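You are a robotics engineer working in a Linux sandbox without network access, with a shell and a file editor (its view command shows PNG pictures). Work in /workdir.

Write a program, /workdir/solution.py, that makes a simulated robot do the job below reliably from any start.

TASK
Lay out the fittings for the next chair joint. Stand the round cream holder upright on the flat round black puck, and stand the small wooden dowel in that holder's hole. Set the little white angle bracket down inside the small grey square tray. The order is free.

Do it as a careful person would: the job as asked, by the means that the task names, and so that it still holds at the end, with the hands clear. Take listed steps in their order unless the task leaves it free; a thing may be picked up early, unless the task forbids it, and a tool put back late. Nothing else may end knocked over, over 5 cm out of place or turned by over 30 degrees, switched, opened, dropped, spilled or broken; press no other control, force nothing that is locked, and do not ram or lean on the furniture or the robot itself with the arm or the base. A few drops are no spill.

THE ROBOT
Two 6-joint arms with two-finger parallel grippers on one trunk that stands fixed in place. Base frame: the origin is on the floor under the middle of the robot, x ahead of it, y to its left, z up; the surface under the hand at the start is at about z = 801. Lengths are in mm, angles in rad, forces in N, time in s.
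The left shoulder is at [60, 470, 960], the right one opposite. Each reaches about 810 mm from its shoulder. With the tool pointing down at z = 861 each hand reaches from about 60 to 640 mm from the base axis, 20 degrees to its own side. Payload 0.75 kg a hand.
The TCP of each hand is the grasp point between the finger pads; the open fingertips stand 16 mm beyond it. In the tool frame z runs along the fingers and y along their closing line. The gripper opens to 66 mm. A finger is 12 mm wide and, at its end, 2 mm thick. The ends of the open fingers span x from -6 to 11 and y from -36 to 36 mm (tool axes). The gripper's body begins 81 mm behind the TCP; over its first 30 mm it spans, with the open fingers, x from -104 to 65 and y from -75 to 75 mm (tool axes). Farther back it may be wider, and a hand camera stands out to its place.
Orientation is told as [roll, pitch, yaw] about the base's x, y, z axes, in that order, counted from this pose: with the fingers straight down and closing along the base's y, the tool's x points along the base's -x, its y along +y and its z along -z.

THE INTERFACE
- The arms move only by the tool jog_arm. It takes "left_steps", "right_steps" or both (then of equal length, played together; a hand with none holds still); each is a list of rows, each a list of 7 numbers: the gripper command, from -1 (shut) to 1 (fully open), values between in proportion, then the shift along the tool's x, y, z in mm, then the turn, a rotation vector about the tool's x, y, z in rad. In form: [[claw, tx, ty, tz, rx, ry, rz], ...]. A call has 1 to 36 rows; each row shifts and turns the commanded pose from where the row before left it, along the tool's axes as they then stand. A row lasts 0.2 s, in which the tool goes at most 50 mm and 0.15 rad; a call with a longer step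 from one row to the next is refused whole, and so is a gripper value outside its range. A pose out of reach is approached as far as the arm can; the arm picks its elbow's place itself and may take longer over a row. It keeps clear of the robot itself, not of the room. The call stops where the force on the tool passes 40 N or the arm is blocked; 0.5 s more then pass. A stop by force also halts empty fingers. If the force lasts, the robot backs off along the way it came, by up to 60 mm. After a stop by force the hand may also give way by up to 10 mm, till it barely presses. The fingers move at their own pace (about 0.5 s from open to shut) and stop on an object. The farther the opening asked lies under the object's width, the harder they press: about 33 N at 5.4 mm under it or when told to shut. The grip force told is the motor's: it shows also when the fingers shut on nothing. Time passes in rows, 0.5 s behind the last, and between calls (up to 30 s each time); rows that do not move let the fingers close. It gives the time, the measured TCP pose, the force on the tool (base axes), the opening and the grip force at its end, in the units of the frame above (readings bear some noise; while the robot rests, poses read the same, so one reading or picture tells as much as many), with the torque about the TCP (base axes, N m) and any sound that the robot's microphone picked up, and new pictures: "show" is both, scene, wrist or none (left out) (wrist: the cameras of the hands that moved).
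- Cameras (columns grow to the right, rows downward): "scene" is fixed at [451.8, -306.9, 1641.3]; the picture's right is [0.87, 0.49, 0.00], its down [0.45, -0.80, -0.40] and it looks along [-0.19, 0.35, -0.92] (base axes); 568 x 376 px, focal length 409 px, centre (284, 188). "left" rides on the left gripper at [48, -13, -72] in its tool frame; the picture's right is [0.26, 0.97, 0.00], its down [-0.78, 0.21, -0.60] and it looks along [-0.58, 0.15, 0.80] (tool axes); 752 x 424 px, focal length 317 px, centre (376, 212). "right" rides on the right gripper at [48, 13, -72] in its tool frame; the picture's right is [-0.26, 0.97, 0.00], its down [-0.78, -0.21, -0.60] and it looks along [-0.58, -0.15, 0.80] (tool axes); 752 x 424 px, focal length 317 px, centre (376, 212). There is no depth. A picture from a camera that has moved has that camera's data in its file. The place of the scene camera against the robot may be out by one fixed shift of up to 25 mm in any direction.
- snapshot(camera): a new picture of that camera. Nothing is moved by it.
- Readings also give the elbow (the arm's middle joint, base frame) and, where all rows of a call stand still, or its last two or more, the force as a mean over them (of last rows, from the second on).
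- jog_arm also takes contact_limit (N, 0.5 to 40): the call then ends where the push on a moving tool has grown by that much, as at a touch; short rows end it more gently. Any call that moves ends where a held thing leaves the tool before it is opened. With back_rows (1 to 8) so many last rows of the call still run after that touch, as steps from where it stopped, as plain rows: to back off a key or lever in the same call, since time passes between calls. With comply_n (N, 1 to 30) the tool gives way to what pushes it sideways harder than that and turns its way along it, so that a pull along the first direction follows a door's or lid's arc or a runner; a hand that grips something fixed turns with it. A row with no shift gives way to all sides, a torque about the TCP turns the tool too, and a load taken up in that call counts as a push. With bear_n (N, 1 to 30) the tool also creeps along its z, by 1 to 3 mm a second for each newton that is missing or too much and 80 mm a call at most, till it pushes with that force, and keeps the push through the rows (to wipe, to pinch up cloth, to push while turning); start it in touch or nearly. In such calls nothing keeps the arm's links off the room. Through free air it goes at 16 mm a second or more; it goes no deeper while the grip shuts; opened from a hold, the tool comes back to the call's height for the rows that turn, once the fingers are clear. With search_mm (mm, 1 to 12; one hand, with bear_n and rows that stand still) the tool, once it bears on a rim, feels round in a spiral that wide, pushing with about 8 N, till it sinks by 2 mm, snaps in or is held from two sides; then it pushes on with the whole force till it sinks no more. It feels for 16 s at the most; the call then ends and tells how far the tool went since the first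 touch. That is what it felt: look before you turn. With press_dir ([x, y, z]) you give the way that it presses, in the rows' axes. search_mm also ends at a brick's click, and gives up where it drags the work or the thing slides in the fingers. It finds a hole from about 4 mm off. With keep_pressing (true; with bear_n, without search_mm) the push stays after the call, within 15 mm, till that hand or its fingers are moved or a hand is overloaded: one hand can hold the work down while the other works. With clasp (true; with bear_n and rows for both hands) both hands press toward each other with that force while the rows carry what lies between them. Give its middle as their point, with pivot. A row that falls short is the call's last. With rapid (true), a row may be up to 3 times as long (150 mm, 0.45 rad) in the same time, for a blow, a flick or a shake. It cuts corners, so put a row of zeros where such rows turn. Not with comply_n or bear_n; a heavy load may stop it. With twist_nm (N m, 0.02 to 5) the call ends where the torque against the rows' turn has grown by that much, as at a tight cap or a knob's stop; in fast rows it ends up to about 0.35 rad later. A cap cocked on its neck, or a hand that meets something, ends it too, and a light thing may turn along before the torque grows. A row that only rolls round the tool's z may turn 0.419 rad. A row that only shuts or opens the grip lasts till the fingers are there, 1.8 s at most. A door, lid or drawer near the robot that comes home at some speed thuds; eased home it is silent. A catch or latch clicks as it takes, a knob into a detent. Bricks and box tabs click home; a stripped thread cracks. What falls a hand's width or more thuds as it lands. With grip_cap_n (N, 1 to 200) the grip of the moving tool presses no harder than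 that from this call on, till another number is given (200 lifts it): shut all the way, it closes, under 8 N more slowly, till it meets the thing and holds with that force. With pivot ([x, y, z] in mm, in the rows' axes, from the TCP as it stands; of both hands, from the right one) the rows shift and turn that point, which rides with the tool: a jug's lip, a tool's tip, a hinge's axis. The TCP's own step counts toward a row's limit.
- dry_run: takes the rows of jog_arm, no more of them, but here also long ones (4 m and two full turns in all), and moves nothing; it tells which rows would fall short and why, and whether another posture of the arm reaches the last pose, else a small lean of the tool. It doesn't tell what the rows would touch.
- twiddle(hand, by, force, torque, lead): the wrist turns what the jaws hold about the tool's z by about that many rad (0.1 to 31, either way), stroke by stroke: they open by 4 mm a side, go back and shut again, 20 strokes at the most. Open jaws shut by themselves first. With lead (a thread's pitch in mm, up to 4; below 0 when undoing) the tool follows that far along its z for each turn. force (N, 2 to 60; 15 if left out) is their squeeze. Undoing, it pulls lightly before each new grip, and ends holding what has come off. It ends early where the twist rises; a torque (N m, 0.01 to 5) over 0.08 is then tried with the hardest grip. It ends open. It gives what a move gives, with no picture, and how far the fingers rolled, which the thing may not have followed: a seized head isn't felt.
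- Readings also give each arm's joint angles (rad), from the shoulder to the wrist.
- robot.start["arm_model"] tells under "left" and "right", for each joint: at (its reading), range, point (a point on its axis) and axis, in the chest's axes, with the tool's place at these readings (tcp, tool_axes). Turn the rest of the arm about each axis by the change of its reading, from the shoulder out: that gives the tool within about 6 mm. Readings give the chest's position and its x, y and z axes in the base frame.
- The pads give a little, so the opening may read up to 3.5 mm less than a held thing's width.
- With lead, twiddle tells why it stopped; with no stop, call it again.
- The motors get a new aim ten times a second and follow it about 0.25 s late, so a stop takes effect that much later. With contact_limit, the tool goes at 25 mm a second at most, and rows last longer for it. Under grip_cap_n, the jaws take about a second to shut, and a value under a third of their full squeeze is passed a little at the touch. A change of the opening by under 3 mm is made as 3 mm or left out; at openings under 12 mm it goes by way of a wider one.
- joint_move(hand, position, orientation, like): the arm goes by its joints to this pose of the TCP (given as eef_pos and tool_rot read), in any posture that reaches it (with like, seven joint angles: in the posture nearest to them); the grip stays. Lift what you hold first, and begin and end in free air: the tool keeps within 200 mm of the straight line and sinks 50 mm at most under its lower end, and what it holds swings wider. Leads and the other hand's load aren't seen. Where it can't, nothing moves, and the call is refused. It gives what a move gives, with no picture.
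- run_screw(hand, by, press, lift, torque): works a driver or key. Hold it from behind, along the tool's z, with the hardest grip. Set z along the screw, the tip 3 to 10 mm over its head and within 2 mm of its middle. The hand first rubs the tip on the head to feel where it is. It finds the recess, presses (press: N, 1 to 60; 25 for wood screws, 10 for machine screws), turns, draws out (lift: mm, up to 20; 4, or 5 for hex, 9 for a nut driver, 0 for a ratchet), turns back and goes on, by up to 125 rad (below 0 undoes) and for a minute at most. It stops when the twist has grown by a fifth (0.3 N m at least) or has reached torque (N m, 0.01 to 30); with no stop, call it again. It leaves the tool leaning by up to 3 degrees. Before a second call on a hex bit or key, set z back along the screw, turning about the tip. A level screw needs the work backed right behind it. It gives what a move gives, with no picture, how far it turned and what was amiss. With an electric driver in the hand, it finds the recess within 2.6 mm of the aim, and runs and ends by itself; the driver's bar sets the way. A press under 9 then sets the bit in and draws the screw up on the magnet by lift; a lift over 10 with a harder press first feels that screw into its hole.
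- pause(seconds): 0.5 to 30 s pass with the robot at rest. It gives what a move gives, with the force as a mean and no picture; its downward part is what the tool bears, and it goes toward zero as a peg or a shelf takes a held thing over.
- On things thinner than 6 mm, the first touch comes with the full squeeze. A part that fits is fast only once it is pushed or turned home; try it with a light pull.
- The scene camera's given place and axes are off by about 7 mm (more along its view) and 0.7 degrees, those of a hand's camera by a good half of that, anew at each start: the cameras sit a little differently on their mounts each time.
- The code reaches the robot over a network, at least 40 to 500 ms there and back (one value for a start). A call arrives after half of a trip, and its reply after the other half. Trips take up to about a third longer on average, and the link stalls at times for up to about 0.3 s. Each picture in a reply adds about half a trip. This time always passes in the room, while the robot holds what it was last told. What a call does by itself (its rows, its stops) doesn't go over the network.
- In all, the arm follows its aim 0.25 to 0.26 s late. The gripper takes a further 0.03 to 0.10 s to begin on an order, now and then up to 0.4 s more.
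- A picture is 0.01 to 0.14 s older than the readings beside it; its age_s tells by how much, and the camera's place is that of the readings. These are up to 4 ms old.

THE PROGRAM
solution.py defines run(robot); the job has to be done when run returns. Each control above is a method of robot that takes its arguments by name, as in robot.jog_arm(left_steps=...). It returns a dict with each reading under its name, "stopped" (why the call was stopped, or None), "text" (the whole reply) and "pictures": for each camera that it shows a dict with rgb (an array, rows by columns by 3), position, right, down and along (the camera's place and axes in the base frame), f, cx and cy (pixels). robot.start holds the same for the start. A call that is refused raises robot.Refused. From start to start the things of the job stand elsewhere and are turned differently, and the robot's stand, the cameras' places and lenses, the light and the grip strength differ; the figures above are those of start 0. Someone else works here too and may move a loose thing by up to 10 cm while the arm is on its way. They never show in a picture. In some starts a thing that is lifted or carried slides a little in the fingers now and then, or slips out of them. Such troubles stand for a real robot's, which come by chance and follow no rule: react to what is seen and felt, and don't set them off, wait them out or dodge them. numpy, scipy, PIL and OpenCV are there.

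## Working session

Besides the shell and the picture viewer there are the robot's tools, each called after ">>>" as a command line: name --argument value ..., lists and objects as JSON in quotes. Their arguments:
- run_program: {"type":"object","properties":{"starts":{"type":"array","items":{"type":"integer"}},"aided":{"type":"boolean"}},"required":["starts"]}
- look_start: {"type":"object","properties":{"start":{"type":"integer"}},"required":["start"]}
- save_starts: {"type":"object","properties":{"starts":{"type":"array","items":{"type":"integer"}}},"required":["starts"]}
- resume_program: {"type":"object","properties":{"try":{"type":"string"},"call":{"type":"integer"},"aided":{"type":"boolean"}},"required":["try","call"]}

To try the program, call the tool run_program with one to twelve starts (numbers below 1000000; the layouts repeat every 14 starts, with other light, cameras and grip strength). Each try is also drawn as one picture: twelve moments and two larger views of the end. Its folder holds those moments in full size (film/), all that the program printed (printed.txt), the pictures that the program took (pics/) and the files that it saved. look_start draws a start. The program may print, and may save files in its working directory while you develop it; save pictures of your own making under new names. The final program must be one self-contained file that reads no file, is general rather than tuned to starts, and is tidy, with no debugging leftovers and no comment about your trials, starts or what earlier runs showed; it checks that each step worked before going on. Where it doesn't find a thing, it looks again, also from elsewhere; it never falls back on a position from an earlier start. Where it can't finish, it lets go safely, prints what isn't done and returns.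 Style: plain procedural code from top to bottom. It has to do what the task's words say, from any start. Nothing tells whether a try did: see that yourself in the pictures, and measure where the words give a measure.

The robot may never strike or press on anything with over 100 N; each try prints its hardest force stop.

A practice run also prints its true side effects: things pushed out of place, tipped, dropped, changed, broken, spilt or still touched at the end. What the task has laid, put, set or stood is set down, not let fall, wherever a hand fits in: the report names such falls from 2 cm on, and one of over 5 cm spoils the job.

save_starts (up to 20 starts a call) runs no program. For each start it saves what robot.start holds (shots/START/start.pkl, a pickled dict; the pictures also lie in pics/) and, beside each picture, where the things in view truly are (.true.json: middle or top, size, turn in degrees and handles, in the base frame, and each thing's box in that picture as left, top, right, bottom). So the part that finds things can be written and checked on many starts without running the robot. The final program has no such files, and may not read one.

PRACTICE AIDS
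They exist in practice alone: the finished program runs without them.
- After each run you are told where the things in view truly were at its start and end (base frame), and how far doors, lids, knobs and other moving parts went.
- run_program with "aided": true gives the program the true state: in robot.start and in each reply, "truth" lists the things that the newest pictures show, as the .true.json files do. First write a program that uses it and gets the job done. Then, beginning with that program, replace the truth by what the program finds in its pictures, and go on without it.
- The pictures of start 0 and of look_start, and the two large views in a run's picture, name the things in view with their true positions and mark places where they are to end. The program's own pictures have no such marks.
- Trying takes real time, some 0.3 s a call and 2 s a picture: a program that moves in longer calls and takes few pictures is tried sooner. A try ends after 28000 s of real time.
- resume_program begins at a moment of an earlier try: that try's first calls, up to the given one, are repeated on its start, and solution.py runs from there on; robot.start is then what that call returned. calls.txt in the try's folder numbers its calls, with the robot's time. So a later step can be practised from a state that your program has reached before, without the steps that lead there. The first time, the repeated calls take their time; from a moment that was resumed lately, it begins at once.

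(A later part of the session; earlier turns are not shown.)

```bash
cd /workdir; cat src/c_motion.py src/d_plan.py
```

```text
# ---------------------------------------------------------------- moving

UPPER_ARM, FOREARM, HAND = 305.9, 300.0, 200.0
# Usable ranges of waist, shoulder, elbow and the three wrist joints: short of the stops, of the
# stretched arm and of the straight wrist.
LOW = np.array([-2.0, -1.4, 0.40, -2.9, 0.25, -2.9])
HIGH = np.array([2.0, 1.35, 2.7, 2.9, 2.1, 2.9])
# How far friction makes each joint trail its command, turning forward and backward.
TRAIL = np.array([[2, 10, 6, 4, 4, 4], [-2, -25, -6, -4, -4, -4]]) / 1000
TRAIL_SPREAD = np.array([6, 25, 20, 10, 15, 8]) / 1000


def shoulder(hand):
    return np.array([60.0, 470.0 * SIDE[hand], 960.0])


def joints(hand, T):
    wrist = place(T) - HAND * T[:3, 2] - shoulder(hand)
    span = norm(wrist)
    elbow = np.arccos(np.clip((span ** 2 - UPPER_ARM ** 2 - FOREARM ** 2) / (2 * UPPER_ARM * FOREARM), -1, 1))
    upper = np.arccos(wrist[2] / span) - np.arctan2(FOREARM * np.sin(elbow), UPPER_ARM + FOREARM * np.cos(elbow))
    W = (about_z(heading(wrist)) @ about_y(upper + elbow)).T[:3, :3] @ T[:3, :3]
    return np.array([heading(wrist), upper, elbow, heading(W[:, 2]),
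                     np.arccos(np.clip(W[2, 2], -1, 1)), np.arctan2(W[2, 1], -W[2, 0])])


def forward(hand, q):
    T = pose(shift=shoulder(hand)) @ about_z(q[0]) @ about_y(q[1]) @ pose(shift=UP * UPPER_ARM)
    T = T @ about_y(q[2]) @ pose(shift=UP * FOREARM)
    return T @ about_z(q[3]) @ about_y(q[4]) @ about_z(q[5]) @ pose(shift=UP * HAND)


def reading(reply, hand):
    T = pose(shift=reply[hand + "_eef_pos"])
    T[:3, :3] = Rotation.from_euler("xyz", reply[hand + "_tool_rot"]).as_matrix() * (-1, 1, -1)
    return T


def tool(w, hand):
    """The tool's pose as read, with the tilt that its camera has found the reading to miss."""
    T = reading(w.reply, hand)
    return turned(T, w.arms[hand].tilt, place(T))


def opening(w, hand):
    return w.reply[hand + "_grip_width"]


def send(w, hand, rows):
    arm = w.arms[hand]
    for first in range(0, len(rows), 36):
        steps = [[arm.claw, *map(float, row)] for row in rows[first:first + 36]]
        w.reply = w.robot.jog_arm(**{hand + "_steps": steps})
        if w.reply["stopped"] or "out of reach" in w.reply["text"]:
            arm.aim = slack_aim(w, hand)
            raise Trouble(f"the {hand} arm stopped: {w.reply['stopped'] or 'out of reach'}")


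def follow(w, hand, path):
    """Leads the tool along the poses, commanding each joint ahead by as much as it trails."""
    arm = w.arms[hand]
    here = joints(hand, reading(w.reply, hand))
    lead = np.clip(joints(hand, arm.aim) - here, arm.trail[1], arm.trail[0])
    sense, rows = np.zeros(6), []
    for T in path:
        q = joints(hand, turned(T, -arm.tilt, place(T)))
        moving = abs(q - here) > 0.0007
        sense, here = np.where(moving, np.sign(q - here), sense), np.where(moving, q, here)
        lead = np.select([sense > 0, sense < 0], arm.trail, lead)
        aim = forward(hand, q + lead)
        gap = inv(arm.aim) @ aim
        for left in range(1 + int(max(norm(place(gap)) / 45, norm(turn_of(gap)) / 0.14)), 0, -1):
            step = between(np.eye(4), inv(arm.aim) @ aim, 1 / left)
            rows.append(np.r_[place(step), turn_of(step)])
            arm.aim = arm.aim @ step
    send(w, hand, rows + [np.zeros(6)])
    trail = joints(hand, arm.aim) - joints(hand, reading(w.reply, hand))
    arm.trail += 0.5 * (trail - arm.trail) * [sense > 0, sense < 0]
    arm.trail = np.sort(np.clip(arm.trail, TRAIL - TRAIL_SPREAD, TRAIL + TRAIL_SPREAD), 0)[::-1]


def eased(rows):
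    count = int(rows) + 1
    return (1 - np.cos(np.pi * np.arange(1, count + 1) / count)) / 2


def line(A, B, pace):
    step = inv(A) @ B
    return [between(A, B, s) for s in eased(max(norm(place(step)) / pace, norm(turn_of(step)) / 0.06))]


def move(w, hand, T, within=2.5, pace=8.0):
    """Moves straight to the pose, and corrects if the reading is not that near it."""
    for _ in range(3):
        follow(w, hand, line(tool(w, hand), T, pace))
        if norm((place(T) - place(tool(w, hand))) * (1, 1, 0.7)) < within:
            break


def command(w, hand, aim):
    step, w.arms[hand].aim = inv(w.arms[hand].aim) @ aim, aim
    send(w, hand, [np.r_[place(step), turn_of(step)]])


def lower(w, hand, goal, play=2.0):
    """Sinks to the pose in small steps, or until something bears the tool. Gives the height that is left.

    It waits a little whenever it is out of line by more than the play. The arm is soft, so that it
    presses with a few newtons at most.
    """
    arm = w.arms[hand]
    follow(w, hand, [shifted(tool(w, hand), -UP)])
    heights, forces, waited = [], [], 0
    while True:
        T = tool(w, hand)
        miss = place(goal) - place(T)
        forces.append(w.reply[hand + "_contact_force"][2])
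        if not waited:
            heights.append(-miss[2])
        stalled = len(heights) > 4 and heights[-5] - heights[-1] < 2
        if miss[2] > -0.8 or stalled or forces[-1] > max(np.percentile(forces, 60), 5) + 5:
            return -miss[2]
        waited = waited + 1 if norm(miss[:2]) > play and waited < 4 else 0
        step = np.clip(0.8 * miss, -3, 3) * FLAT - UP * (0 if waited else 2)
        command(w, hand, turned(shifted(arm.aim, step), 0.3 * turn_of(goal @ inv(T)), place(arm.aim)))


def slack_aim(w, hand):
    """The command at which no joint pulls either way."""
    return forward(hand, joints(hand, reading(w.reply, hand)) + w.arms[hand].trail.mean(0))


def set_opening(w, hand, width):
    w.arms[hand].claw = float(np.clip(2 * width / OPEN - 1, -1, 1))
    send(w, hand, [np.zeros(6)])


def obstacles(w, skip=()):
    """Upright cylinders (middle, radius, top) around the things whose places are known."""
    for kind, T in w.at.items():
        if kind not in skip:
            points, centre = apply(T, THINGS[kind].points), middle(kind, T)
            top = points[:, 2].max() + (20 if kind == "holder" and "dowel" not in w.at else 0)
            yield centre[:2], norm((points - centre)[:, :2], axis=1).max(), top


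def ground_under(points, cylinders, margin):
    """The height of what lies under each point: the table, a thing, the robot's stand or the fixtures."""
    ground = np.where(on_bench(points), TABLE, np.where(points[:, 0] < BENCH[0, 0], TABLE + 45, TABLE + 130))
    for centre, radius, top in cylinders:
        ground = np.where(norm(points[:, :2] - centre, axis=1) < radius + margin, np.maximum(ground, top), ground)
    return ground


def travel(w, hand, goal):
    """Goes to a pose in free air by turning the joints evenly, just high enough to clear everything."""
    arm = w.arms[hand]
    arm.tilt = np.zeros(3)
    start = tool(w, hand)
    a, b = joints(hand, start), joints(hand, goal)
    rows = max(norm(place(goal) - place(start)) / 18, abs(b - a).max() / 0.08)
    shares = eased(max(rows, 2))
    path = [forward(hand, a + s * (b - a)) for s in shares]
    points = np.vstack(hand_points(round(opening(w, hand))))
    if arm.holds:
        points = np.vstack([points, apply(arm.grip, THINGS[arm.holds].points[::3])])
    cylinders = list(obstacles(w, [arm.holds]))
    height = 20 + max(T[2, 3] + np.max(ground_under(P, cylinders, 25) - P[:, 2])
                      for T in [start] + path for P in [apply(T, points)])
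    first, last = max(start[2, 3], height), max(goal[2, 3], height)
    if first > start[2, 3] + 3:
        move(w, hand, shifted(start, UP * (first - start[2, 3])), within=6)
    follow(w, hand, [shifted(T, UP * (first + s * (last - first) - T[2, 3])) for s, T in zip(shares, path)])
    move(w, hand, goal, within=4)


def park(w, hand):
    """Takes an empty hand out of the way and out of the scene camera's sight."""
    spot = shifted(leaning(0, 0), (255, 420 * SIDE[hand], 1085))
    if norm(place(spot) - place(tool(w, hand))) > 30:
        travel(w, hand, spot)


# ---------------------------------------------------------------- choosing postures

LENS = np.array([48.0, 0.0, -72.0])
PAD = np.array([3.7, 0.0, 11.0])
TIP_CORNERS = grid((-1.3, 8.7), [0], [16])
# Lines of sight in the tool's axes: between the open fingers, and past the tips of the shut ones.
BETWEEN = np.array([-0.38, 0.0, 0.925])
PAST = np.array([-0.24, 0.0, 0.971])


def facing(T, point, distance, sight=BETWEEN):
    """The tool, turned as in T, placed so that its camera sees the point from that far."""
    return shifted(T, point - apply(T, LENS + distance * sight))


def backed_off(T, distance):
    return T @ pose(shift=-distance * BETWEEN)


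def strain(hand, T, width, cylinders, floor=TABLE):
    """How awkward a pose is, by its nearness to the joints' limits and to things; inf if it won't do."""
    q = joints(hand, T)
    room = np.minimum(q - LOW, HIGH - q)
    if room.min() < 0:
        return np.inf
    tips, body = (apply(T, points) for points in hand_points(width))
    points = np.vstack([tips, body])
    gap = np.min(body[:, 2] - ground_under(body, (), 0)) + TABLE - min(floor, TABLE)
    for centre, radius, top in cylinders:
        gap = min(gap, np.maximum(norm(points[:, :2] - centre, axis=1) - radius, points[:, 2] - top).min())
    if gap < 2:
        return np.inf
    return np.exp(-room / 0.2).sum() + 4 * np.exp(-gap / 8) + 0.03 * abs(q[3])


def yaws_around(hand, point, step):
    return heading(point - shoulder(hand)) + np.arange(-90, 91, step) * DEG


def gripping(point, yaw, lean, tips):
    """The tool with its pads' middle over the point and its fingertips at that height."""
    T = leaning(yaw, lean * DEG)
    return shifted(T, (point - apply(T, PAD)) * FLAT + UP * (tips - apply(T, TIP_CORNERS)[:, 2].min()))


def grips(w, hand, kind):
    """Ways to take a thing: the tool's pose, the thing's pose to go with it, its width there and a cost."""
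    T = w.at[kind]
    foot = apply(T, THINGS[kind].points)[:, 2].min()
    if kind == "dowel":
        # By one end, leaning back, so that the free end can be turned to point down.
        for D, lean in product((T, T @ pose((np.pi, 0, 0), (0, 0, 40))), (-30, -22, -38)):
            yield gripping(apply(D, (0, 0, 31.5)), heading(D[:, 2]), lean, foot), D, 8, abs(lean + 30) / 30
    elif kind == "holder":
        # By the neck, leaning as much as the reach to the puck needs.
        for yaw, lean in product(yaws_around(hand, place(T), 15), range(15, 61, 5)):
            yield gripping(place(T), yaw, lean, foot + 17.5), T, 25, abs(lean - 30) / 60
    else:
        # By the faces of an upright leg, or across the ridge if it lies like a tent.
        point, across, width = [((-9.5, 0, 11), 0, 3), ((-9.5, 0, 13), 0, 3), ((-9, 0, 2), 1, 20)][w.way[kind]]
        for flip, lean in product((-1, 1), (0, 10, 20, 30)):
            yaw = heading(T[:, across]) + flip * 90 * DEG
            tips = apply(T, THINGS[kind].points)[:, 2].max() - 10
            yield gripping(apply(T, point), yaw, lean, tips), T, width, abs(lean - 10) / 60


def seat(w, kind, yaw):
    """The pose in which the thing is let go; for the bracket the yaw counts from the tray's."""
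    base = w.at[JOBS[kind].base]
    if kind == "bracket":
        T = about_z(heading(base[:, 0]) + yaw) @ THINGS[kind].rests[w.way[kind]]
        T = shifted(T, -middle(kind, T) * FLAT)
    else:
        T = about_z(yaw)
    return shifted(T, place(base) + UP * JOBS[kind].seat)


def aside(w, kind, T, side):
    """A pose beside and above the seat from which the hand sees the base past what it holds."""
    job = JOBS[kind]
    T = shifted(T, UP * (job.rim - job.seat + 22))
    centre = middle(job.base, w.at[job.base])
    distance = (apply(T, LENS) - centre)[2] / max(-(T[:3, :3] @ PAST)[2], 0.36)
    return facing(T, centre, np.clip(distance, 100, 220), PAST) @ pose(shift=(0, 52 * side, 0))


def puttings(w, hand, kind, grip, width, q):
    """Ways to set a held thing down, best first: cost, the seat's yaw, the tool's pose there and aside."""
    base = JOBS[kind].base
    cylinders, floor = list(obstacles(w, (kind, base))), w.at[base][2, 3]
    yaws = np.arange(0, 360, 12) if kind != "bracket" else np.add.outer([0, 90, 180, 270], [0, -12, 12]).ravel()
    found = []
    for yaw in yaws * DEG:
        T = seat(w, kind, yaw) @ inv(grip)
        cost = strain(hand, T, width, cylinders, floor) + 0.1 * norm(joints(hand, T) - q)
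        cost += 2 * abs(np.sin(2 * yaw)) * (kind == "bracket")
        for side in (-1, 1) if cost < np.inf else ():
            A = aside(w, kind, T, side)
            held = apply(A @ grip, THINGS[kind].points[::6])
            blocked = np.min(held[:, 2] - ground_under(held, cylinders, 12)) < 10
            more = 0.5 * min(strain(hand, A, width, cylinders, floor), 20) + 10 * blocked
            found.append((cost + more, yaw, T, A))
    return sorted(found, key=lambda entry: entry[0])


def plan_pick(w, kind, in_place=None):
    """The hand and grip that suit both the taking and the setting down."""
    cylinders = list(obstacles(w, ["puck", kind] if kind == "holder" and stacked(w) else [kind]))
    options = []
    for hand in SIDE:
        for T, D, width, cost in grips(w, hand, kind):
            wide = OPEN if kind == "holder" else width + 24
            cost += strain(hand, T, wide, cylinders, apply(D, THINGS[kind].points)[:, 2].min())
            if cost < np.inf:
                look = facing(T, middle(kind, D), 190)
                cost += 0.5 * strain(hand, look, OPEN, cylinders)
                if hand == in_place and norm(turn_of(inv(look) @ tool(w, hand))) < 14 * DEG:
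                    cost -= 0.8
                options.append(SimpleNamespace(cost=cost, hand=hand, T=T, D=D, width=width, wide=wide, look=look))
    best, least = None, np.inf
    for o in sorted(options, key=lambda o: o.cost):
        if o.cost < least:
            ways = puttings(w, o.hand, kind, inv(o.T) @ o.D, o.width, joints(o.hand, o.T))
            if ways and o.cost + ways[0][0] < least:
                best, least = o, o.cost + ways[0][0]
    if best is None:
        raise Trouble(f"no grip brings the {kind} to the {JOBS[kind].base}")
    return best


def stacked(w):
    return "puck" in w.at and norm((place(w.at["puck"]) - place(w.at["holder"]))[:2]) < 35


def viewpoints(w, hand, kind, leans, distances):
    """Poses from which an empty hand has a thing in plain sight, with their costs."""
    centre = middle(kind, w.at[kind])
    cylinders = list(obstacles(w))
    others = [c for c in cylinders if norm(c[0] - centre[:2]) > 20]
    for yaw, lean, distance in product(yaws_around(hand, centre, 15), leans, distances):
        T = facing(leaning(yaw, lean * DEG), centre, distance)
        cost = strain(hand, T, OPEN, cylinders) + (distance - distances[0]) / 100 + abs(lean - leans[0]) / 40
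        if cost < np.inf:
            sight = np.linspace(centre, apply(T, LENS), 30)[4:]
            yield cost + 1.5 * np.any(sight[:, 2] < ground_under(sight, others, 20) + 15), T


def plan_put(w, hand, kind):
    """The seat's yaw, the pose aside, and a pose from which the other hand watches at about a right angle."""
    arm, base = w.arms[hand], JOBS[kind].base
    width = round(opening(w, hand))
    posts = list(viewpoints(w, OTHER[hand], base, (40, 30, 48), (220, 260, 310, 370)))
    watcher, holder = np.vstack(hand_points(OPEN)), np.vstack(hand_points(width))
    centre = middle(base, w.at[base])
    best, least = None, np.inf
    for cost, yaw, T, A in puttings(w, hand, kind, arm.grip, width, joints(hand, tool(w, hand)))[:16]:
        tree, tree_aside = cKDTree(apply(T, holder)), cKDTree(apply(A, holder))
        for more, P in posts:
            angle = abs(np.angle(np.exp(1j * (heading(P[:, 1]) - heading(T[:, 1])))))
            total = cost + more + 1.5 * (angle - 95 * DEG) ** 2
            if total < least:
                points = apply(P, watcher)
                gap = min(tree.query(points)[0].min(), tree_aside.query(points)[0].min())
                hidden = tree_aside.query(np.linspace(centre, apply(P, LENS), 20))[0].min() < 45
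                total += 3 * hidden + 20 * np.exp(-gap / 15)
                if total < least and gap > 35:
                    best, least = SimpleNamespace(yaw=yaw, aside=A, post=P), total
    if best is None:
        raise Trouble(f"the {base} is out of reach with this grip")
    return best
```

```bash
cd /workdir; cat src/e_work.py src/z_dev.py; cat dev/ed.py dev/ld.py dev/show.sh dev/ov.py
```

```text
# ---------------------------------------------------------------- looking

def hand_views(w, *hands):
    """Pictures from these hands' cameras, taken together with fresh readings."""
    still = {hand + "_steps": [[w.arms[hand].claw] + [0.0] * 6] for hand in hands}
    w.reply = w.robot.jog_arm(show="wrist", **still)
    return [make_view(w.reply["pictures"][hand], tool(w, hand) @ w.arms[hand].mount, tool(w, hand), opening(w, hand))
            for hand in hands]


def look(w, camera):
    if camera in SIDE:
        return hand_views(w, camera)[0]
    picture = w.robot.snapshot(camera=camera)["pictures"][camera]
    return make_view(picture, shifted(camera_pose(picture), w.scene_shift))


def level(w, hand, T, tilt):
    """Things stand upright, so a tilt that they seem to have is the hand's own. Gives T set upright."""
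    w.arms[hand].tilt = w.arms[hand].tilt - tilt
    return turned(T, -tilt, place(tool(w, hand)))


def note(w, kind, found, hand=None):
    """Keeps a thing's pose. A hand's sighting also tells how far the scene camera is out."""
    w.way[kind] = found.way
    w.at[kind] = level(w, hand, found.T, found.tilt) if hand else found.T
    if not hand:
        w.from_scene[kind] = middle(kind, found.T) - w.scene_shift
    elif kind in w.from_scene:
        offset = (middle(kind, w.at[kind]) - w.from_scene.pop(kind)) * FLAT
        if norm(offset) < 55:
            w.scene_offsets.append(offset)
            change = np.median(w.scene_offsets, 0) - w.scene_shift
            w.scene_shift = w.scene_shift + change
            for other in w.from_scene:
                w.at[other] = shifted(w.at[other], change)


def forget(w, kind):
    w.at.pop(kind, None)
    w.from_scene.pop(kind, None)


def survey(w):
    """Parks the hands and takes the rough places of all things from the scene camera."""
    for hand in SIDE:
        park(w, hand)
    view = look(w, "scene")
    for kind in THINGS:
        forget(w, kind)
        found = find(view, kind)
        if found:
            note(w, kind, found)
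            if kind in ("holder", "dowel"):
                view = covered(view, THINGS[kind].parts, found.T, 1)


def without_others(w, view, kind):
    """The view without the holder, part of which could be taken for the dowel or the bracket."""
    if kind in ("dowel", "bracket") and "holder" in w.at and "holder" not in w.from_scene:
        return covered(view, THINGS["holder"].parts, w.at["holder"])
    return view


def search(w, kind):
    """Looks over the bench with the hands' cameras for a thing that the scene camera doesn't show."""
    for hand, (x, y) in product(SIDE, ((330, 60), (520, 30), (520, 260), (330, 280))):
        spot = np.array([x, y * SIDE[hand], TABLE])
        park(w, OTHER[hand])
        travel(w, hand, facing(leaning(heading(spot - shoulder(hand)), 10 * DEG), spot, 330))
        found = find(without_others(w, look(w, hand), kind), kind)
        if found:
            return note(w, kind, found, hand)
    raise Trouble(f"the {kind} is nowhere to be seen")


def spot(w, hand, view, kind):
    """Finds a thing in a hand's view, where it was last seen or wherever it has been moved to nearby."""
    near = middle(kind, w.at[kind])
    found = find(view, kind, near) or find(view, kind, near, 140)
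    if found:
        note(w, kind, found, hand)
    return found


def inspect(w, kind, leans):
    """A close look at a thing, if need be from several sides. Gives the view and the thing as found in it."""
    for attempt in range(2):
        if attempt or kind not in w.at:
            search(w, kind)
        options = [(cost, hand, T) for hand in SIDE for cost, T in viewpoints(w, hand, kind, leans, (190, 240, 300))]
        for _ in range(2):
            if options:
                _, hand, T = min(options, key=lambda option: option[0])
                park(w, OTHER[hand])
                travel(w, hand, T)
                view = look(w, hand)
                found = spot(w, hand, view, kind)
                if found:
                    return altered(view, T=turned(view.T, -found.tilt, place(tool(w, hand))))
                options = [o for o in options if norm(turn_of(inv(T) @ o[2])) > 40 * DEG]
    raise Trouble(f"the {kind} can't be made out")


def dowel_in_holder(w, view):
    holder = w.at["holder"]
    view = altered(covered(view, THINGS["holder"].parts, holder), floor=holder[2, 3] + 35)
    across = np.arange(-3, 3.1, 0.5)
    score, shift = match(view, "dowel", THINGS["dowel"].parts, shifted(holder, UP * 14),
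                         grid(across, across, range(-2, 23)), 1.2, least=0.25)
    return score > 0.6 and shift[2] < 6


def holder_on_puck(w, view):
    """Whether the puck shows under the holder and is centred on it; notes its place if it shows."""
    view = covered(view, THINGS["holder"].parts, w.at["holder"], 2)
    view.maps = {"puck": 0.45 * view.maps["puck"]}
    under, across = shifted(w.at["holder"], UP * -14), np.arange(-20, 20.1, 0.8)
    score, shift = match(view, "puck", THINGS["puck"].parts, under, grid(across, across, [0]), 1.0, least=0.3)
    print("   under", score, shift)
    if score > 0.6:
        forget(w, "puck")
        w.at["puck"] = shifted(under, shift)
    return score > 0.6 and norm(shift) < 4.5


def bracket_in_tray(w, view):
    tray = w.at["tray"]
    found = find(view, "bracket", place(tray), 30)
    if not found:
        return False
    lens, centre = place(view.T), middle("bracket", found.T)
    height = tray[2, 3] + JOBS["bracket"].seat + middle("bracket", THINGS["bracket"].rests[found.way])[2]
    centre = lens + (centre - lens) * (height - lens[2]) / (centre[2] - lens[2])
    return np.all(abs(apply(inv(tray), centre)[:2]) < (8, 10))


def next_job(w):
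    """Looks at the work as it stands, and names the first thing that is not yet in its place."""
    survey(w)
    view = inspect(w, "holder", (40, 32, 48))
    done = {"dowel": dowel_in_holder(w, view), "holder": holder_on_puck(w, view), "bracket": False}
    if done["dowel"]:
        forget(w, "dowel")
    if all((done["dowel"], done["holder"])):
        done["bracket"] = bracket_in_tray(w, inspect(w, "tray", (0, 10, 20)))
    w.undone = [kind for kind in JOBS if not done[kind]]
    return w.undone[0] if w.undone else None


# ---------------------------------------------------------------- taking and setting down

def approach(w, kind):
    """Brings a hand to where it sees the thing and can go straight in to grip it."""
    hand = None
    for _ in range(5):
        plan = plan_pick(w, kind, hand)
        if plan.hand == hand:
            away = inv(plan.look) @ tool(w, hand)
            if norm(turn_of(away)) < 14 * DEG and norm(place(away)) < 60:
                return plan
        hand = plan.hand
        park(w, OTHER[hand])
        travel(w, hand, plan.look)
        if not spot(w, hand, without_others(w, look(w, hand), kind), kind):
            raise Trouble(f"the {kind} is not where it was seen")
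    raise Trouble(f"the {kind}'s pose stays unclear")


def check_held(w, hand):
    arm = w.arms[hand]
    if abs(opening(w, hand) - arm.width + 1) > (1.7 if arm.width < 5 else 4):
        raise Trouble(f"the {arm.holds} is not in the fingers")


def pick(w, kind):
    """Takes a thing, correcting by the hand's camera on the way in. Gives the hand that holds it."""
    plan = approach(w, kind)
    hand, arm = plan.hand, w.arms[plan.hand]
    grip, w.at[kind] = inv(plan.T) @ plan.D, plan.D
    flat = kind == "dowel"
    for distance, height in ((55, 0), (6, 10)):
        move(w, hand, shifted(backed_off(w.at[kind] @ inv(grip), distance), UP * height), pace=5)
        set_opening(w, hand, plan.wide)
        found = refine(look(w, hand), kind, w.at[kind], 9, least=0.5, tilt=1.5)
        if found.score < THINGS[kind].sure - 0.15:
            raise Trouble(f"the {kind} has moved")
        w.at[kind] = level(w, hand, found.T, found.tilt * (not flat))
    # The dowel is so low that the fingertips have to feel for the table.
    if lower(w, hand, shifted(w.at[kind] @ inv(grip), -UP * 6 * flat)) > 4 + 6 * flat:
        raise Trouble(f"the fingers don't get down to the {kind}")
    command(w, hand, slack_aim(w, hand))
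    set_opening(w, hand, plan.width + 7)
    set_opening(w, hand, 0)
    arm.holds, arm.grip, arm.width, arm.taken = kind, grip, plan.width, tool(w, hand)
    check_held(w, hand)
    move(w, hand, shifted(tool(w, hand), UP * 22), within=6, pace=4)
    check_held(w, hand)
    return hand


def held_unknown(w, hand):
    """The held thing's pose: it can slide and turn between the pads, but hardly across them."""
    T = tool(w, hand)
    return unknown(T @ w.arms[hand].grip, apply(T, PAD), (2.5, 0.4, 2.5), (0.7, 4, 0.7), T)


def watch(w, hand, kind, link):
    """Measures the held thing and its base in both hands' pictures; link is the watching camera's pose
    against the base. Gives the link anew."""
    arm, job = w.arms[hand], JOBS[kind]
    own, side = hand_views(w, hand, OTHER[hand])
    check_held(w, hand)
    T, B = tool(w, hand), w.at[job.base]
    held = held_unknown(w, hand)
    base = unknown(B, place(B), 4, (1, 1, 3))
    camera = unknown(B @ link, place(B), 8, 1.5)
    for reach in (7, 1.5):
        seen = []
        for view, moves in ((own, None), (covered(altered(side, T=camera.T), fingers(opening(w, hand)), T), camera)):
            seen.append(sighting(covered(view, THINGS[job.base].parts * job.alike, base.T), kind, held, reach, 0.35, moves))
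            seen.append(sighting(covered(view, THINGS[kind].parts, held.T, 4), job.base, base, reach, 0.25, moves))
        fit(seen, [held, base, camera])
    if seen[3].score < 0.5:
        raise Trouble(f"the {job.base} has moved")
    if max(seen[0].score, seen[2].score) < 0.5:
        raise Trouble(f"the {kind} has shifted in the fingers")
    arm.grip = inv(T) @ held.T
    w.at[job.base] = level(w, hand, base.T, base.change[3:] * FLAT)
    return inv(base.T) @ camera.T


def come_beside(w, hand, kind):
    """Carries the held thing to beside its base and finds that base, wherever it stands by then."""
    base = JOBS[kind].base
    for _ in range(4):
        plan, expected = plan_put(w, hand, kind), place(w.at[base])
        travel(w, hand, plan.aside)
        check_held(w, hand)
        view, held = look(w, hand), held_unknown(w, hand)
        fit([sighting(view, kind, held, 9, 0.4)], [held])
        w.arms[hand].grip = inv(tool(w, hand)) @ held.T
        if spot(w, hand, covered(view, THINGS[kind].parts, held.T), base):
            if norm((place(w.at[base]) - expected)[:2]) < 25:
                return plan
        else:
            found = find(look(w, "scene"), base, expected, 140)
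            if not found:
                break
            note(w, base, found)
    raise Trouble(f"the {base} is not where it was seen")


def post_watcher(w, hand, base, post):
    """Brings the watching hand to its post. Gives its camera's pose against the base."""
    travel(w, hand, post)
    view = look(w, hand)
    found = find(view, base, place(w.at[base]))
    if not found:
        raise Trouble(f"the {hand} hand can't see the {base}")
    period = THINGS[base].period
    yaw = heading(w.at[base][:, 0]) - heading(found.T[:, 0])
    return inv(found.T @ about_z(np.round(yaw / period) * period if period else yaw)) @ view.T


def put(w, hand, kind):
    """Centres the held thing over its base, lowers it to its seat and lets go."""
    arm, job = w.arms[hand], JOBS[kind]
    plan = come_beside(w, hand, kind)
    link = post_watcher(w, OTHER[hand], job.base, plan.post)
    misses = 0
    for _ in range(16):
        hover = shifted(seat(w, kind, plan.yaw) @ inv(arm.grip), UP * (job.rim - job.seat + 13))
        move(w, hand, hover, pace=5)
        link = watch(w, hand, kind, link)
        T, goal = tool(w, hand), seat(w, kind, plan.yaw) @ inv(arm.grip)
        if norm((place(goal) - place(T))[:2]) < 4 and norm(turn_of(goal @ inv(T))) < 3 * DEG:
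            # If it keeps landing on the rim, the aim is shifted a little, each time another way.
            aside = apply(about_z(2.4 * misses), (0.8 * (misses > 2), 0, -job.sink))
            if lower(w, hand, shifted(goal, aside), job.play) < job.sink + 3.5:
                return release(w, hand)
            misses += 1
    raise Trouble(f"the {kind} won't go to its seat")


def release(w, hand):
    arm = w.arms[hand]
    kind, arm.holds = arm.holds, None
    forget(w, kind)
    w.at[kind] = tool(w, hand) @ arm.grip
    command(w, hand, slack_aim(w, hand))
    set_opening(w, hand, arm.width + 6)
    if kind == "holder":
        set_opening(w, hand, arm.width + 24)
    move(w, hand, shifted(tool(w, hand), UP * 40), within=8, pace=5)
    set_opening(w, hand, OPEN)


def let_go(w):
    """Sets a thing that is still held back where it was taken from, and opens and raises the hands."""
    for hand, arm in w.arms.items():
        if arm.holds and opening(w, hand) > 0.4 * arm.width:
            park(w, OTHER[hand])
            travel(w, hand, shifted(arm.taken, UP * 20))
            lower(w, hand, shifted(arm.taken, UP * -6))
            release(w, hand)
        arm.holds = None
        if opening(w, hand) < OPEN - 3:
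            move(w, hand, shifted(tool(w, hand), UP * 30), within=8)
            set_opening(w, hand, OPEN)


def run(robot):
    start = robot.start
    w = SimpleNamespace(robot=robot, reply=start, arms={}, at={}, way={}, from_scene={}, scene_offsets=[],
                        scene_shift=np.zeros(3), undone=list(JOBS))
    for hand in SIDE:
        T = reading(start, hand)
        w.arms[hand] = SimpleNamespace(aim=T, claw=1.0, trail=TRAIL.copy(), tilt=np.zeros(3), holds=None,
                                       mount=find_mount(start["pictures"][hand], T, opening(w, hand)))
    for _ in range(6):
        try:
            let_go(w)
            kind = next_job(w)
            if kind is None:
                break
            for needed in (kind, JOBS[kind].base):
                if needed not in w.at:
                    search(w, needed)
            put(w, pick(w, kind), kind)
        except (Trouble, robot.Refused) as trouble:
            print(f"Trying again: {trouble}.")
    let_go(w)
    for hand in SIDE:
        park(w, hand)
    for kind in w.undone:
        print(f"Not done: {JOBS[kind].words}.")


# ================================================================ DEV
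import pickle as _pk, time as _tm, traceback as _tb, sys as _sys
np.set_printoptions(linewidth=200, suppress=True, precision=1)
_N = {'dowel holder 1': 'holder', 'locating puck': 'puck', 'wooden dowel': 'dowel', 'seat bracket': 'bracket', 'bracket tray': 'tray'}
_D = SimpleNamespace(n=0, calls=0, truth={}, w=None, k=0, depth=0, log=[], quiet=None)


def _caller(skip=('send', 'follow', 'move', '_w', '<lambda>', 'ease', 'call')):
    f = _sys._getframe(2); out = []
    while f:
        n = f.f_code.co_name
        if not n.startswith('_') and n not in ('<module>', 'send', 'follow', 'look', 'hand_views', 'run') and n not in out: out.append(n)
        if n == 'run': break
        f = f.f_back
    return '<'.join(out[:3])


class _Robot:
    def __init__(s, r): s.r = r; s.start = r.start; s.Refused = r.Refused
    def __getattr__(s, name):
        def _call(**kw):
            r = getattr(s.r, name)(**kw); _D.calls += 1
            for t in r.get('truth') or []:
                if t['name'] in _N: _D.truth[_N[t['name']]] = t
            _D.truth_now = {_N[t['name']]: t for t in r.get('truth') or [] if t['name'] in _N}
            if name == 'jog_arm' and 'show' not in kw:
                h = 'left' if 'left_steps' in kw else 'right'
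                T = tool(SimpleNamespace(reply=r, arms=_D.w.arms), h); a = _D.w.arms[h]
                if _D.quiet is not None and not r['stopped']:
                    _D.quiet.append(place(T)); return r
                print(f"   #{_D.calls} t={r['clock']:.0f} {h[0]} {len(kw[h + '_steps']):2d} p", place(T), 'F', np.array(r[h + '_contact_force']),
                      'w', r[h + '_grip_width'], r['stopped'] or '', _caller(), *( [r['text'][-300:]] if r['stopped'] or 'reach' in r['text'] or 'heard' in r['text'] or 'sound' in r['text'].lower() else []))
            return r
        return _call


_make_view = make_view
def make_view(picture, T, tool=None, opening=0):
    v = _make_view(picture, T, tool, opening); v.rgb = picture['rgb']; v.id = _D.calls; v.tool = tool; v.opening = opening
    return v


def _keep(w, v, camera):
    v.cam = camera
    _D.log.append(dict(call=_D.calls, cam=camera, T=v.T, tool=v.tool, opening=v.opening, f=v.f, centre=v.centre, truth=_D.truth_now, at=dict(w.at), way=dict(w.way), who=_caller(),
                       reply={k: x for k, x in w.reply.items() if k not in ('pictures', 'text')}, arms={h: dict(vars(a)) for h, a in w.arms.items()}))


_look, _hand_views = look, hand_views
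def look(w, camera):
    v = _look(w, camera)
    if camera == 'scene': _keep(w, v, camera)
    return v


def hand_views(w, *hands):
    vs = _hand_views(w, *hands)
    for v, h in zip(vs, hands): _keep(w, v, h)
    return vs


_lower = lower
def lower(w, hand, goal, *a):
    _D.quiet = []
    try:
        return _lower(w, hand, goal, *a)
    finally:
        q, _D.quiet = _D.quiet, None
        print(f"   #{_D.calls} lower", place(goal), ' '.join(f"{norm((p - place(goal))[:2]):.1f}/{p[2] - goal[2, 3]:.1f}" for p in q), 'F', w.reply[hand + '_contact_force'], _caller())


def _draw(view, items, text):
    sc = 2
    g = 110 / max(np.percentile(view.rgb, 70), 20)
    im = cv2.resize(np.clip(view.rgb * min(g, 1.6), 0, 255).astype(np.uint8), None, fx=sc, fy=sc, interpolation=cv2.INTER_CUBIC)
    e = cv2.Canny((cv2.resize(view.free, None, fx=sc, fy=sc, interpolation=cv2.INTER_NEAREST) < .5).astype(np.uint8) * 255, 50, 100) > 0
    im[e] = (0, 120, 255)
    cs = []
    for v, parts, T, col in items:
        P, N = outline(v, parts, T, 140)
        if len(P) == 0: continue
        U = (project(v, P) + .5) * sc; cs.append(U)
        for u in U.astype(int):
            if 0 <= u[0] < im.shape[1] and 0 <= u[1] < im.shape[0]: im[u[1]:u[1] + 1, u[0]:u[0] + 2] = col
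    if cs:
        U = np.vstack(cs); c = ((U.min(0) + U.max(0)) / 2).astype(int).clip(250, [im.shape[1] - 250, im.shape[0] - 250])
        im = im[c[1] - 250:c[1] + 250, c[0] - 250:c[0] + 250].copy()
    else:
        im = cv2.resize(im, (500, 282))
    cv2.putText(im, text, (3, 14), 0, .5, (0, 255, 0), 1)
    _D.k += 1
    cv2.imwrite(f'o_{view.id:03d}_{_D.k:03d}.png', im[..., ::-1])


def _err(kind, T):
    t = _D.truth.get(kind)
    return f"true {np.array(t['centre'])} err {middle(kind, T) - t['centre']}" if t and 'centre' in t else ''


_find = find
def find(view, kind, near=None, reach=50):
    _D.depth += 1; t = _tm.process_time()
    f = _find(view, kind, near, reach)
    _D.depth -= 1
    print(f"  find #{view.id} {getattr(view, 'cam', '')} {kind} {_tm.process_time() - t:.1f}s", *([f"{f.score:.2f} way {f.way}", middle(kind, f.T), 'tilt', f.tilt / DEG, _err(kind, f.T)] if f else ['NONE']), _caller())
    if view.close: _draw(view, [(view, THINGS[kind].parts, f.T, (255, 0, 0))] if f else [], f"{view.id} find {kind} {f.score if f else 0:.2f}")
    return f


_fit = fit
def fit(sightings, unknowns):
    _fit(sightings, unknowns)
    if _D.depth == 0:
        print(f"  fit", *[f"#{s.view.id} {s.kind} {s.score:.2f}" for s in sightings], '|', *[f"{u.change[:3]}{u.change[3:] / DEG}" for u in unknowns], _caller())
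        bodies = {s.kind: s.body.T for s in sightings if s.kind in THINGS}
        for k, T in bodies.items(): print('      ', k, middle(k, T), _err(k, T))
        for i, _ in {(s.view.id, id(s.view.rgb)): 0 for s in sightings if s.reach != 7}:
            ss = [s for s in sightings if id(s.view.rgb) == _]
            _draw(ss[0].view, [(s.view, s.parts, s.body.T, c) for s, c in zip(ss, ((255, 0, 0), (0, 255, 0)))], f"{i} fit " + ' '.join(f"{s.kind} {s.score:.2f}" for s in ss))


def _trace(name):
    f = globals()[name]
    def _w(*a, **k):
        if a and isinstance(a[0], SimpleNamespace) and hasattr(a[0], 'arms'): _D.w = a[0]
        if name not in ('let_go',): print(f"> {name}", *[x for x in a if isinstance(x, str)])
        r = f(*a, **k)
        if isinstance(r, (bool, np.bool_, str)) or name == 'next_job': print(f"< {name} = {r}")
        return r
    globals()[name] = _w
for _n in 'let_go next_job search inspect dowel_in_holder holder_on_puck bracket_in_tray pick put release come_beside post_watcher'.split(): _trace(_n)

_run = run
def run(robot):
    try:
        _run(_Robot(robot))
    except Exception:
        print(_tb.format_exc())
    finally:
        _pk.dump(_D.log, open('log.pkl', 'wb'))
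        print('calls', _D.calls, 'cpu', round(_tm.process_time()))
def sub(f,a,b):
    s=open(f).read(); assert s.count(a)==1,(f,a,s.count(a)); open(f,'w').write(s.replace(a,b))
def cut(f,a,b,new):
    s=open(f).read(); i=s.index(a); j=s.index(b,i) if b else len(s); open(f,'w').write(s[:i]+new+s[j:])
a,b,c,d,e,z=('/workdir/src/'+n for n in 'a_geometry.py b_vision.py c_motion.py d_plan.py e_work.py z_dev.py'.split())
import glob,pickle,json,time,sys
from PIL import Image, ImageDraw
for f in sorted(glob.glob('/workdir/src/[a-y]_*.py')): exec(compile(open(f).read(),f,'exec'))
np.set_printoptions(linewidth=200,suppress=True,precision=2)
NAMES={'dowel holder 1':'holder','locating puck':'puck','wooden dowel':'dowel','seat bracket':'bracket','bracket tray':'tray'}
def rd(r,h):
    T=pose(shift=r[h+'_eef_pos']); T[:3,:3]=Rotation.from_euler('xyz',r[h+'_tool_rot']).as_matrix()@np.diag([-1.,1,-1]); return T
def overlay(rgb,view,items,sc=1,gain=1,mask=False):
    im=cv2.resize(np.clip(rgb*float(gain),0,255).astype(np.uint8),None,fx=sc,fy=sc,interpolation=cv2.INTER_CUBIC)
    if mask:
        m=cv2.resize(view.free,None,fx=sc,fy=sc,interpolation=cv2.INTER_NEAREST)<.5; im[m]=im[m]*[.8,.8,1]+[0,0,0]; e=cv2.Canny(m.astype(np.uint8)*255,50,100)>0; im[e]=(0,120,255)
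    for parts,T,col in items:
        P,N=outline(view,parts,T,200)
        for u in (project(view,P)+.5)*sc:
            if 0<=u[0]<im.shape[1] and 0<=u[1]<im.shape[0]: im[int(u[1]),int(u[0])]=col
    return im
def sheet(ims,cols,out='/workdir/m.png'):
    h=max(i.shape[0] for i in ims);w=max(i.shape[1] for i in ims); W=np.zeros((h*(-(-len(ims)//cols)),w*cols,3),np.uint8)
    for k,i in enumerate(ims): W[k//cols*h:k//cols*h+i.shape[0],k%cols*w:k%cols*w+i.shape[1]]=i
    Image.fromarray(W).save(out)
def label(im,t): cv2.putText(im,t,(3,12),0,.42,(0,255,0),1); return im
def truth_of(s,cam='scene'): return {NAMES[t['name']]:t for t in json.load(open(f'/workdir/shots/{s}/pics/000_{cam}.true.json'))['things'] if t['name'] in NAMES}
def rundir(n): return glob.glob(f'/workdir/runs/{int(n):03d}_*')[0] if str(n).isdigit() else '/workdir/runs/'+n
def entries(n):
    L=pickle.load(open(rundir(n)+'/log.pkl','rb'))
    for c in ('scene','left','right'):
        fs=sorted(glob.glob(rundir(n)+f'/pics/*_{c}.png'),key=lambda f:int(f.split('/')[-1].split('_')[0]))[1:]
        for e,f in zip([e for e in L if e['cam']==c],fs): e['file']=f
    return [e for e in L if 'file' in e]
def view_of(n,e):
    rgb=np.array(Image.open(e['file']).convert('RGB'))
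    p=dict(rgb=rgb,f=e['f'],cx=e['centre'][0]+.5,cy=e['centre'][1]+.5)
    v=make_view(p,e['T'],e['tool'],e['opening']); v.rgb=rgb; return v
def entry(n,call,cam=None): return [e for e in entries(n) if e['call']==call and cam in(None,e['cam'])][0]
def crop(im,view,point,sc,size=400):
    u=((project(view,np.array(point,float))+.5)*sc).astype(int).clip(0,[im.shape[1],im.shape[0]]); h=size//2
    return np.pad(im,((h,h),(h,h),(0,0)))[u[1]:u[1]+size,u[0]:u[0]+size].copy()
def heat(m): return cv2.applyColorMap(np.clip(m*64+64,0,255).astype(np.uint8),cv2.COLORMAP_TURBO)[...,::-1]
#!/bin/sh
grep -v "^   #[0-9]* t=.*[0-9]  [a-z_<]*$" /workdir/runs/$1*/printed.txt | grep -v "^> \(dowel_in\|holder_on\|bracket_in\|release\|next_job\|come_b\|post_w\|inspect\)\|scene .*survey\|^< pick" | cut -c1-${2:-210}
import sys,glob,numpy as np
from PIL import Image
# ov.py run ids...  (a-b ranges allowed)
run=sys.argv[1]; run=run if '/' in run else glob.glob(f'/workdir/runs/{int(run):03d}_*')[0]
ids=[]
for a in sys.argv[2:]:
    ids+=list(range(int(a.split('-')[0]),int(a.split('-')[-1])+1))
fs=[f for i in ids for f in sorted(glob.glob(f'{run}/o_{i:03d}_*'))][:12]
ims=[Image.open(f) for f in fs]; cols=3 if len(ims)<=9 else 4
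W=Image.new('RGB',(500*min(cols,len(ims)),500*(-(-len(ims)//cols))))
for k,i in enumerate(ims): W.paste(i,(500*(k%cols),500*(k//cols)))
W.save('/workdir/m.png'); print(len(fs))
```

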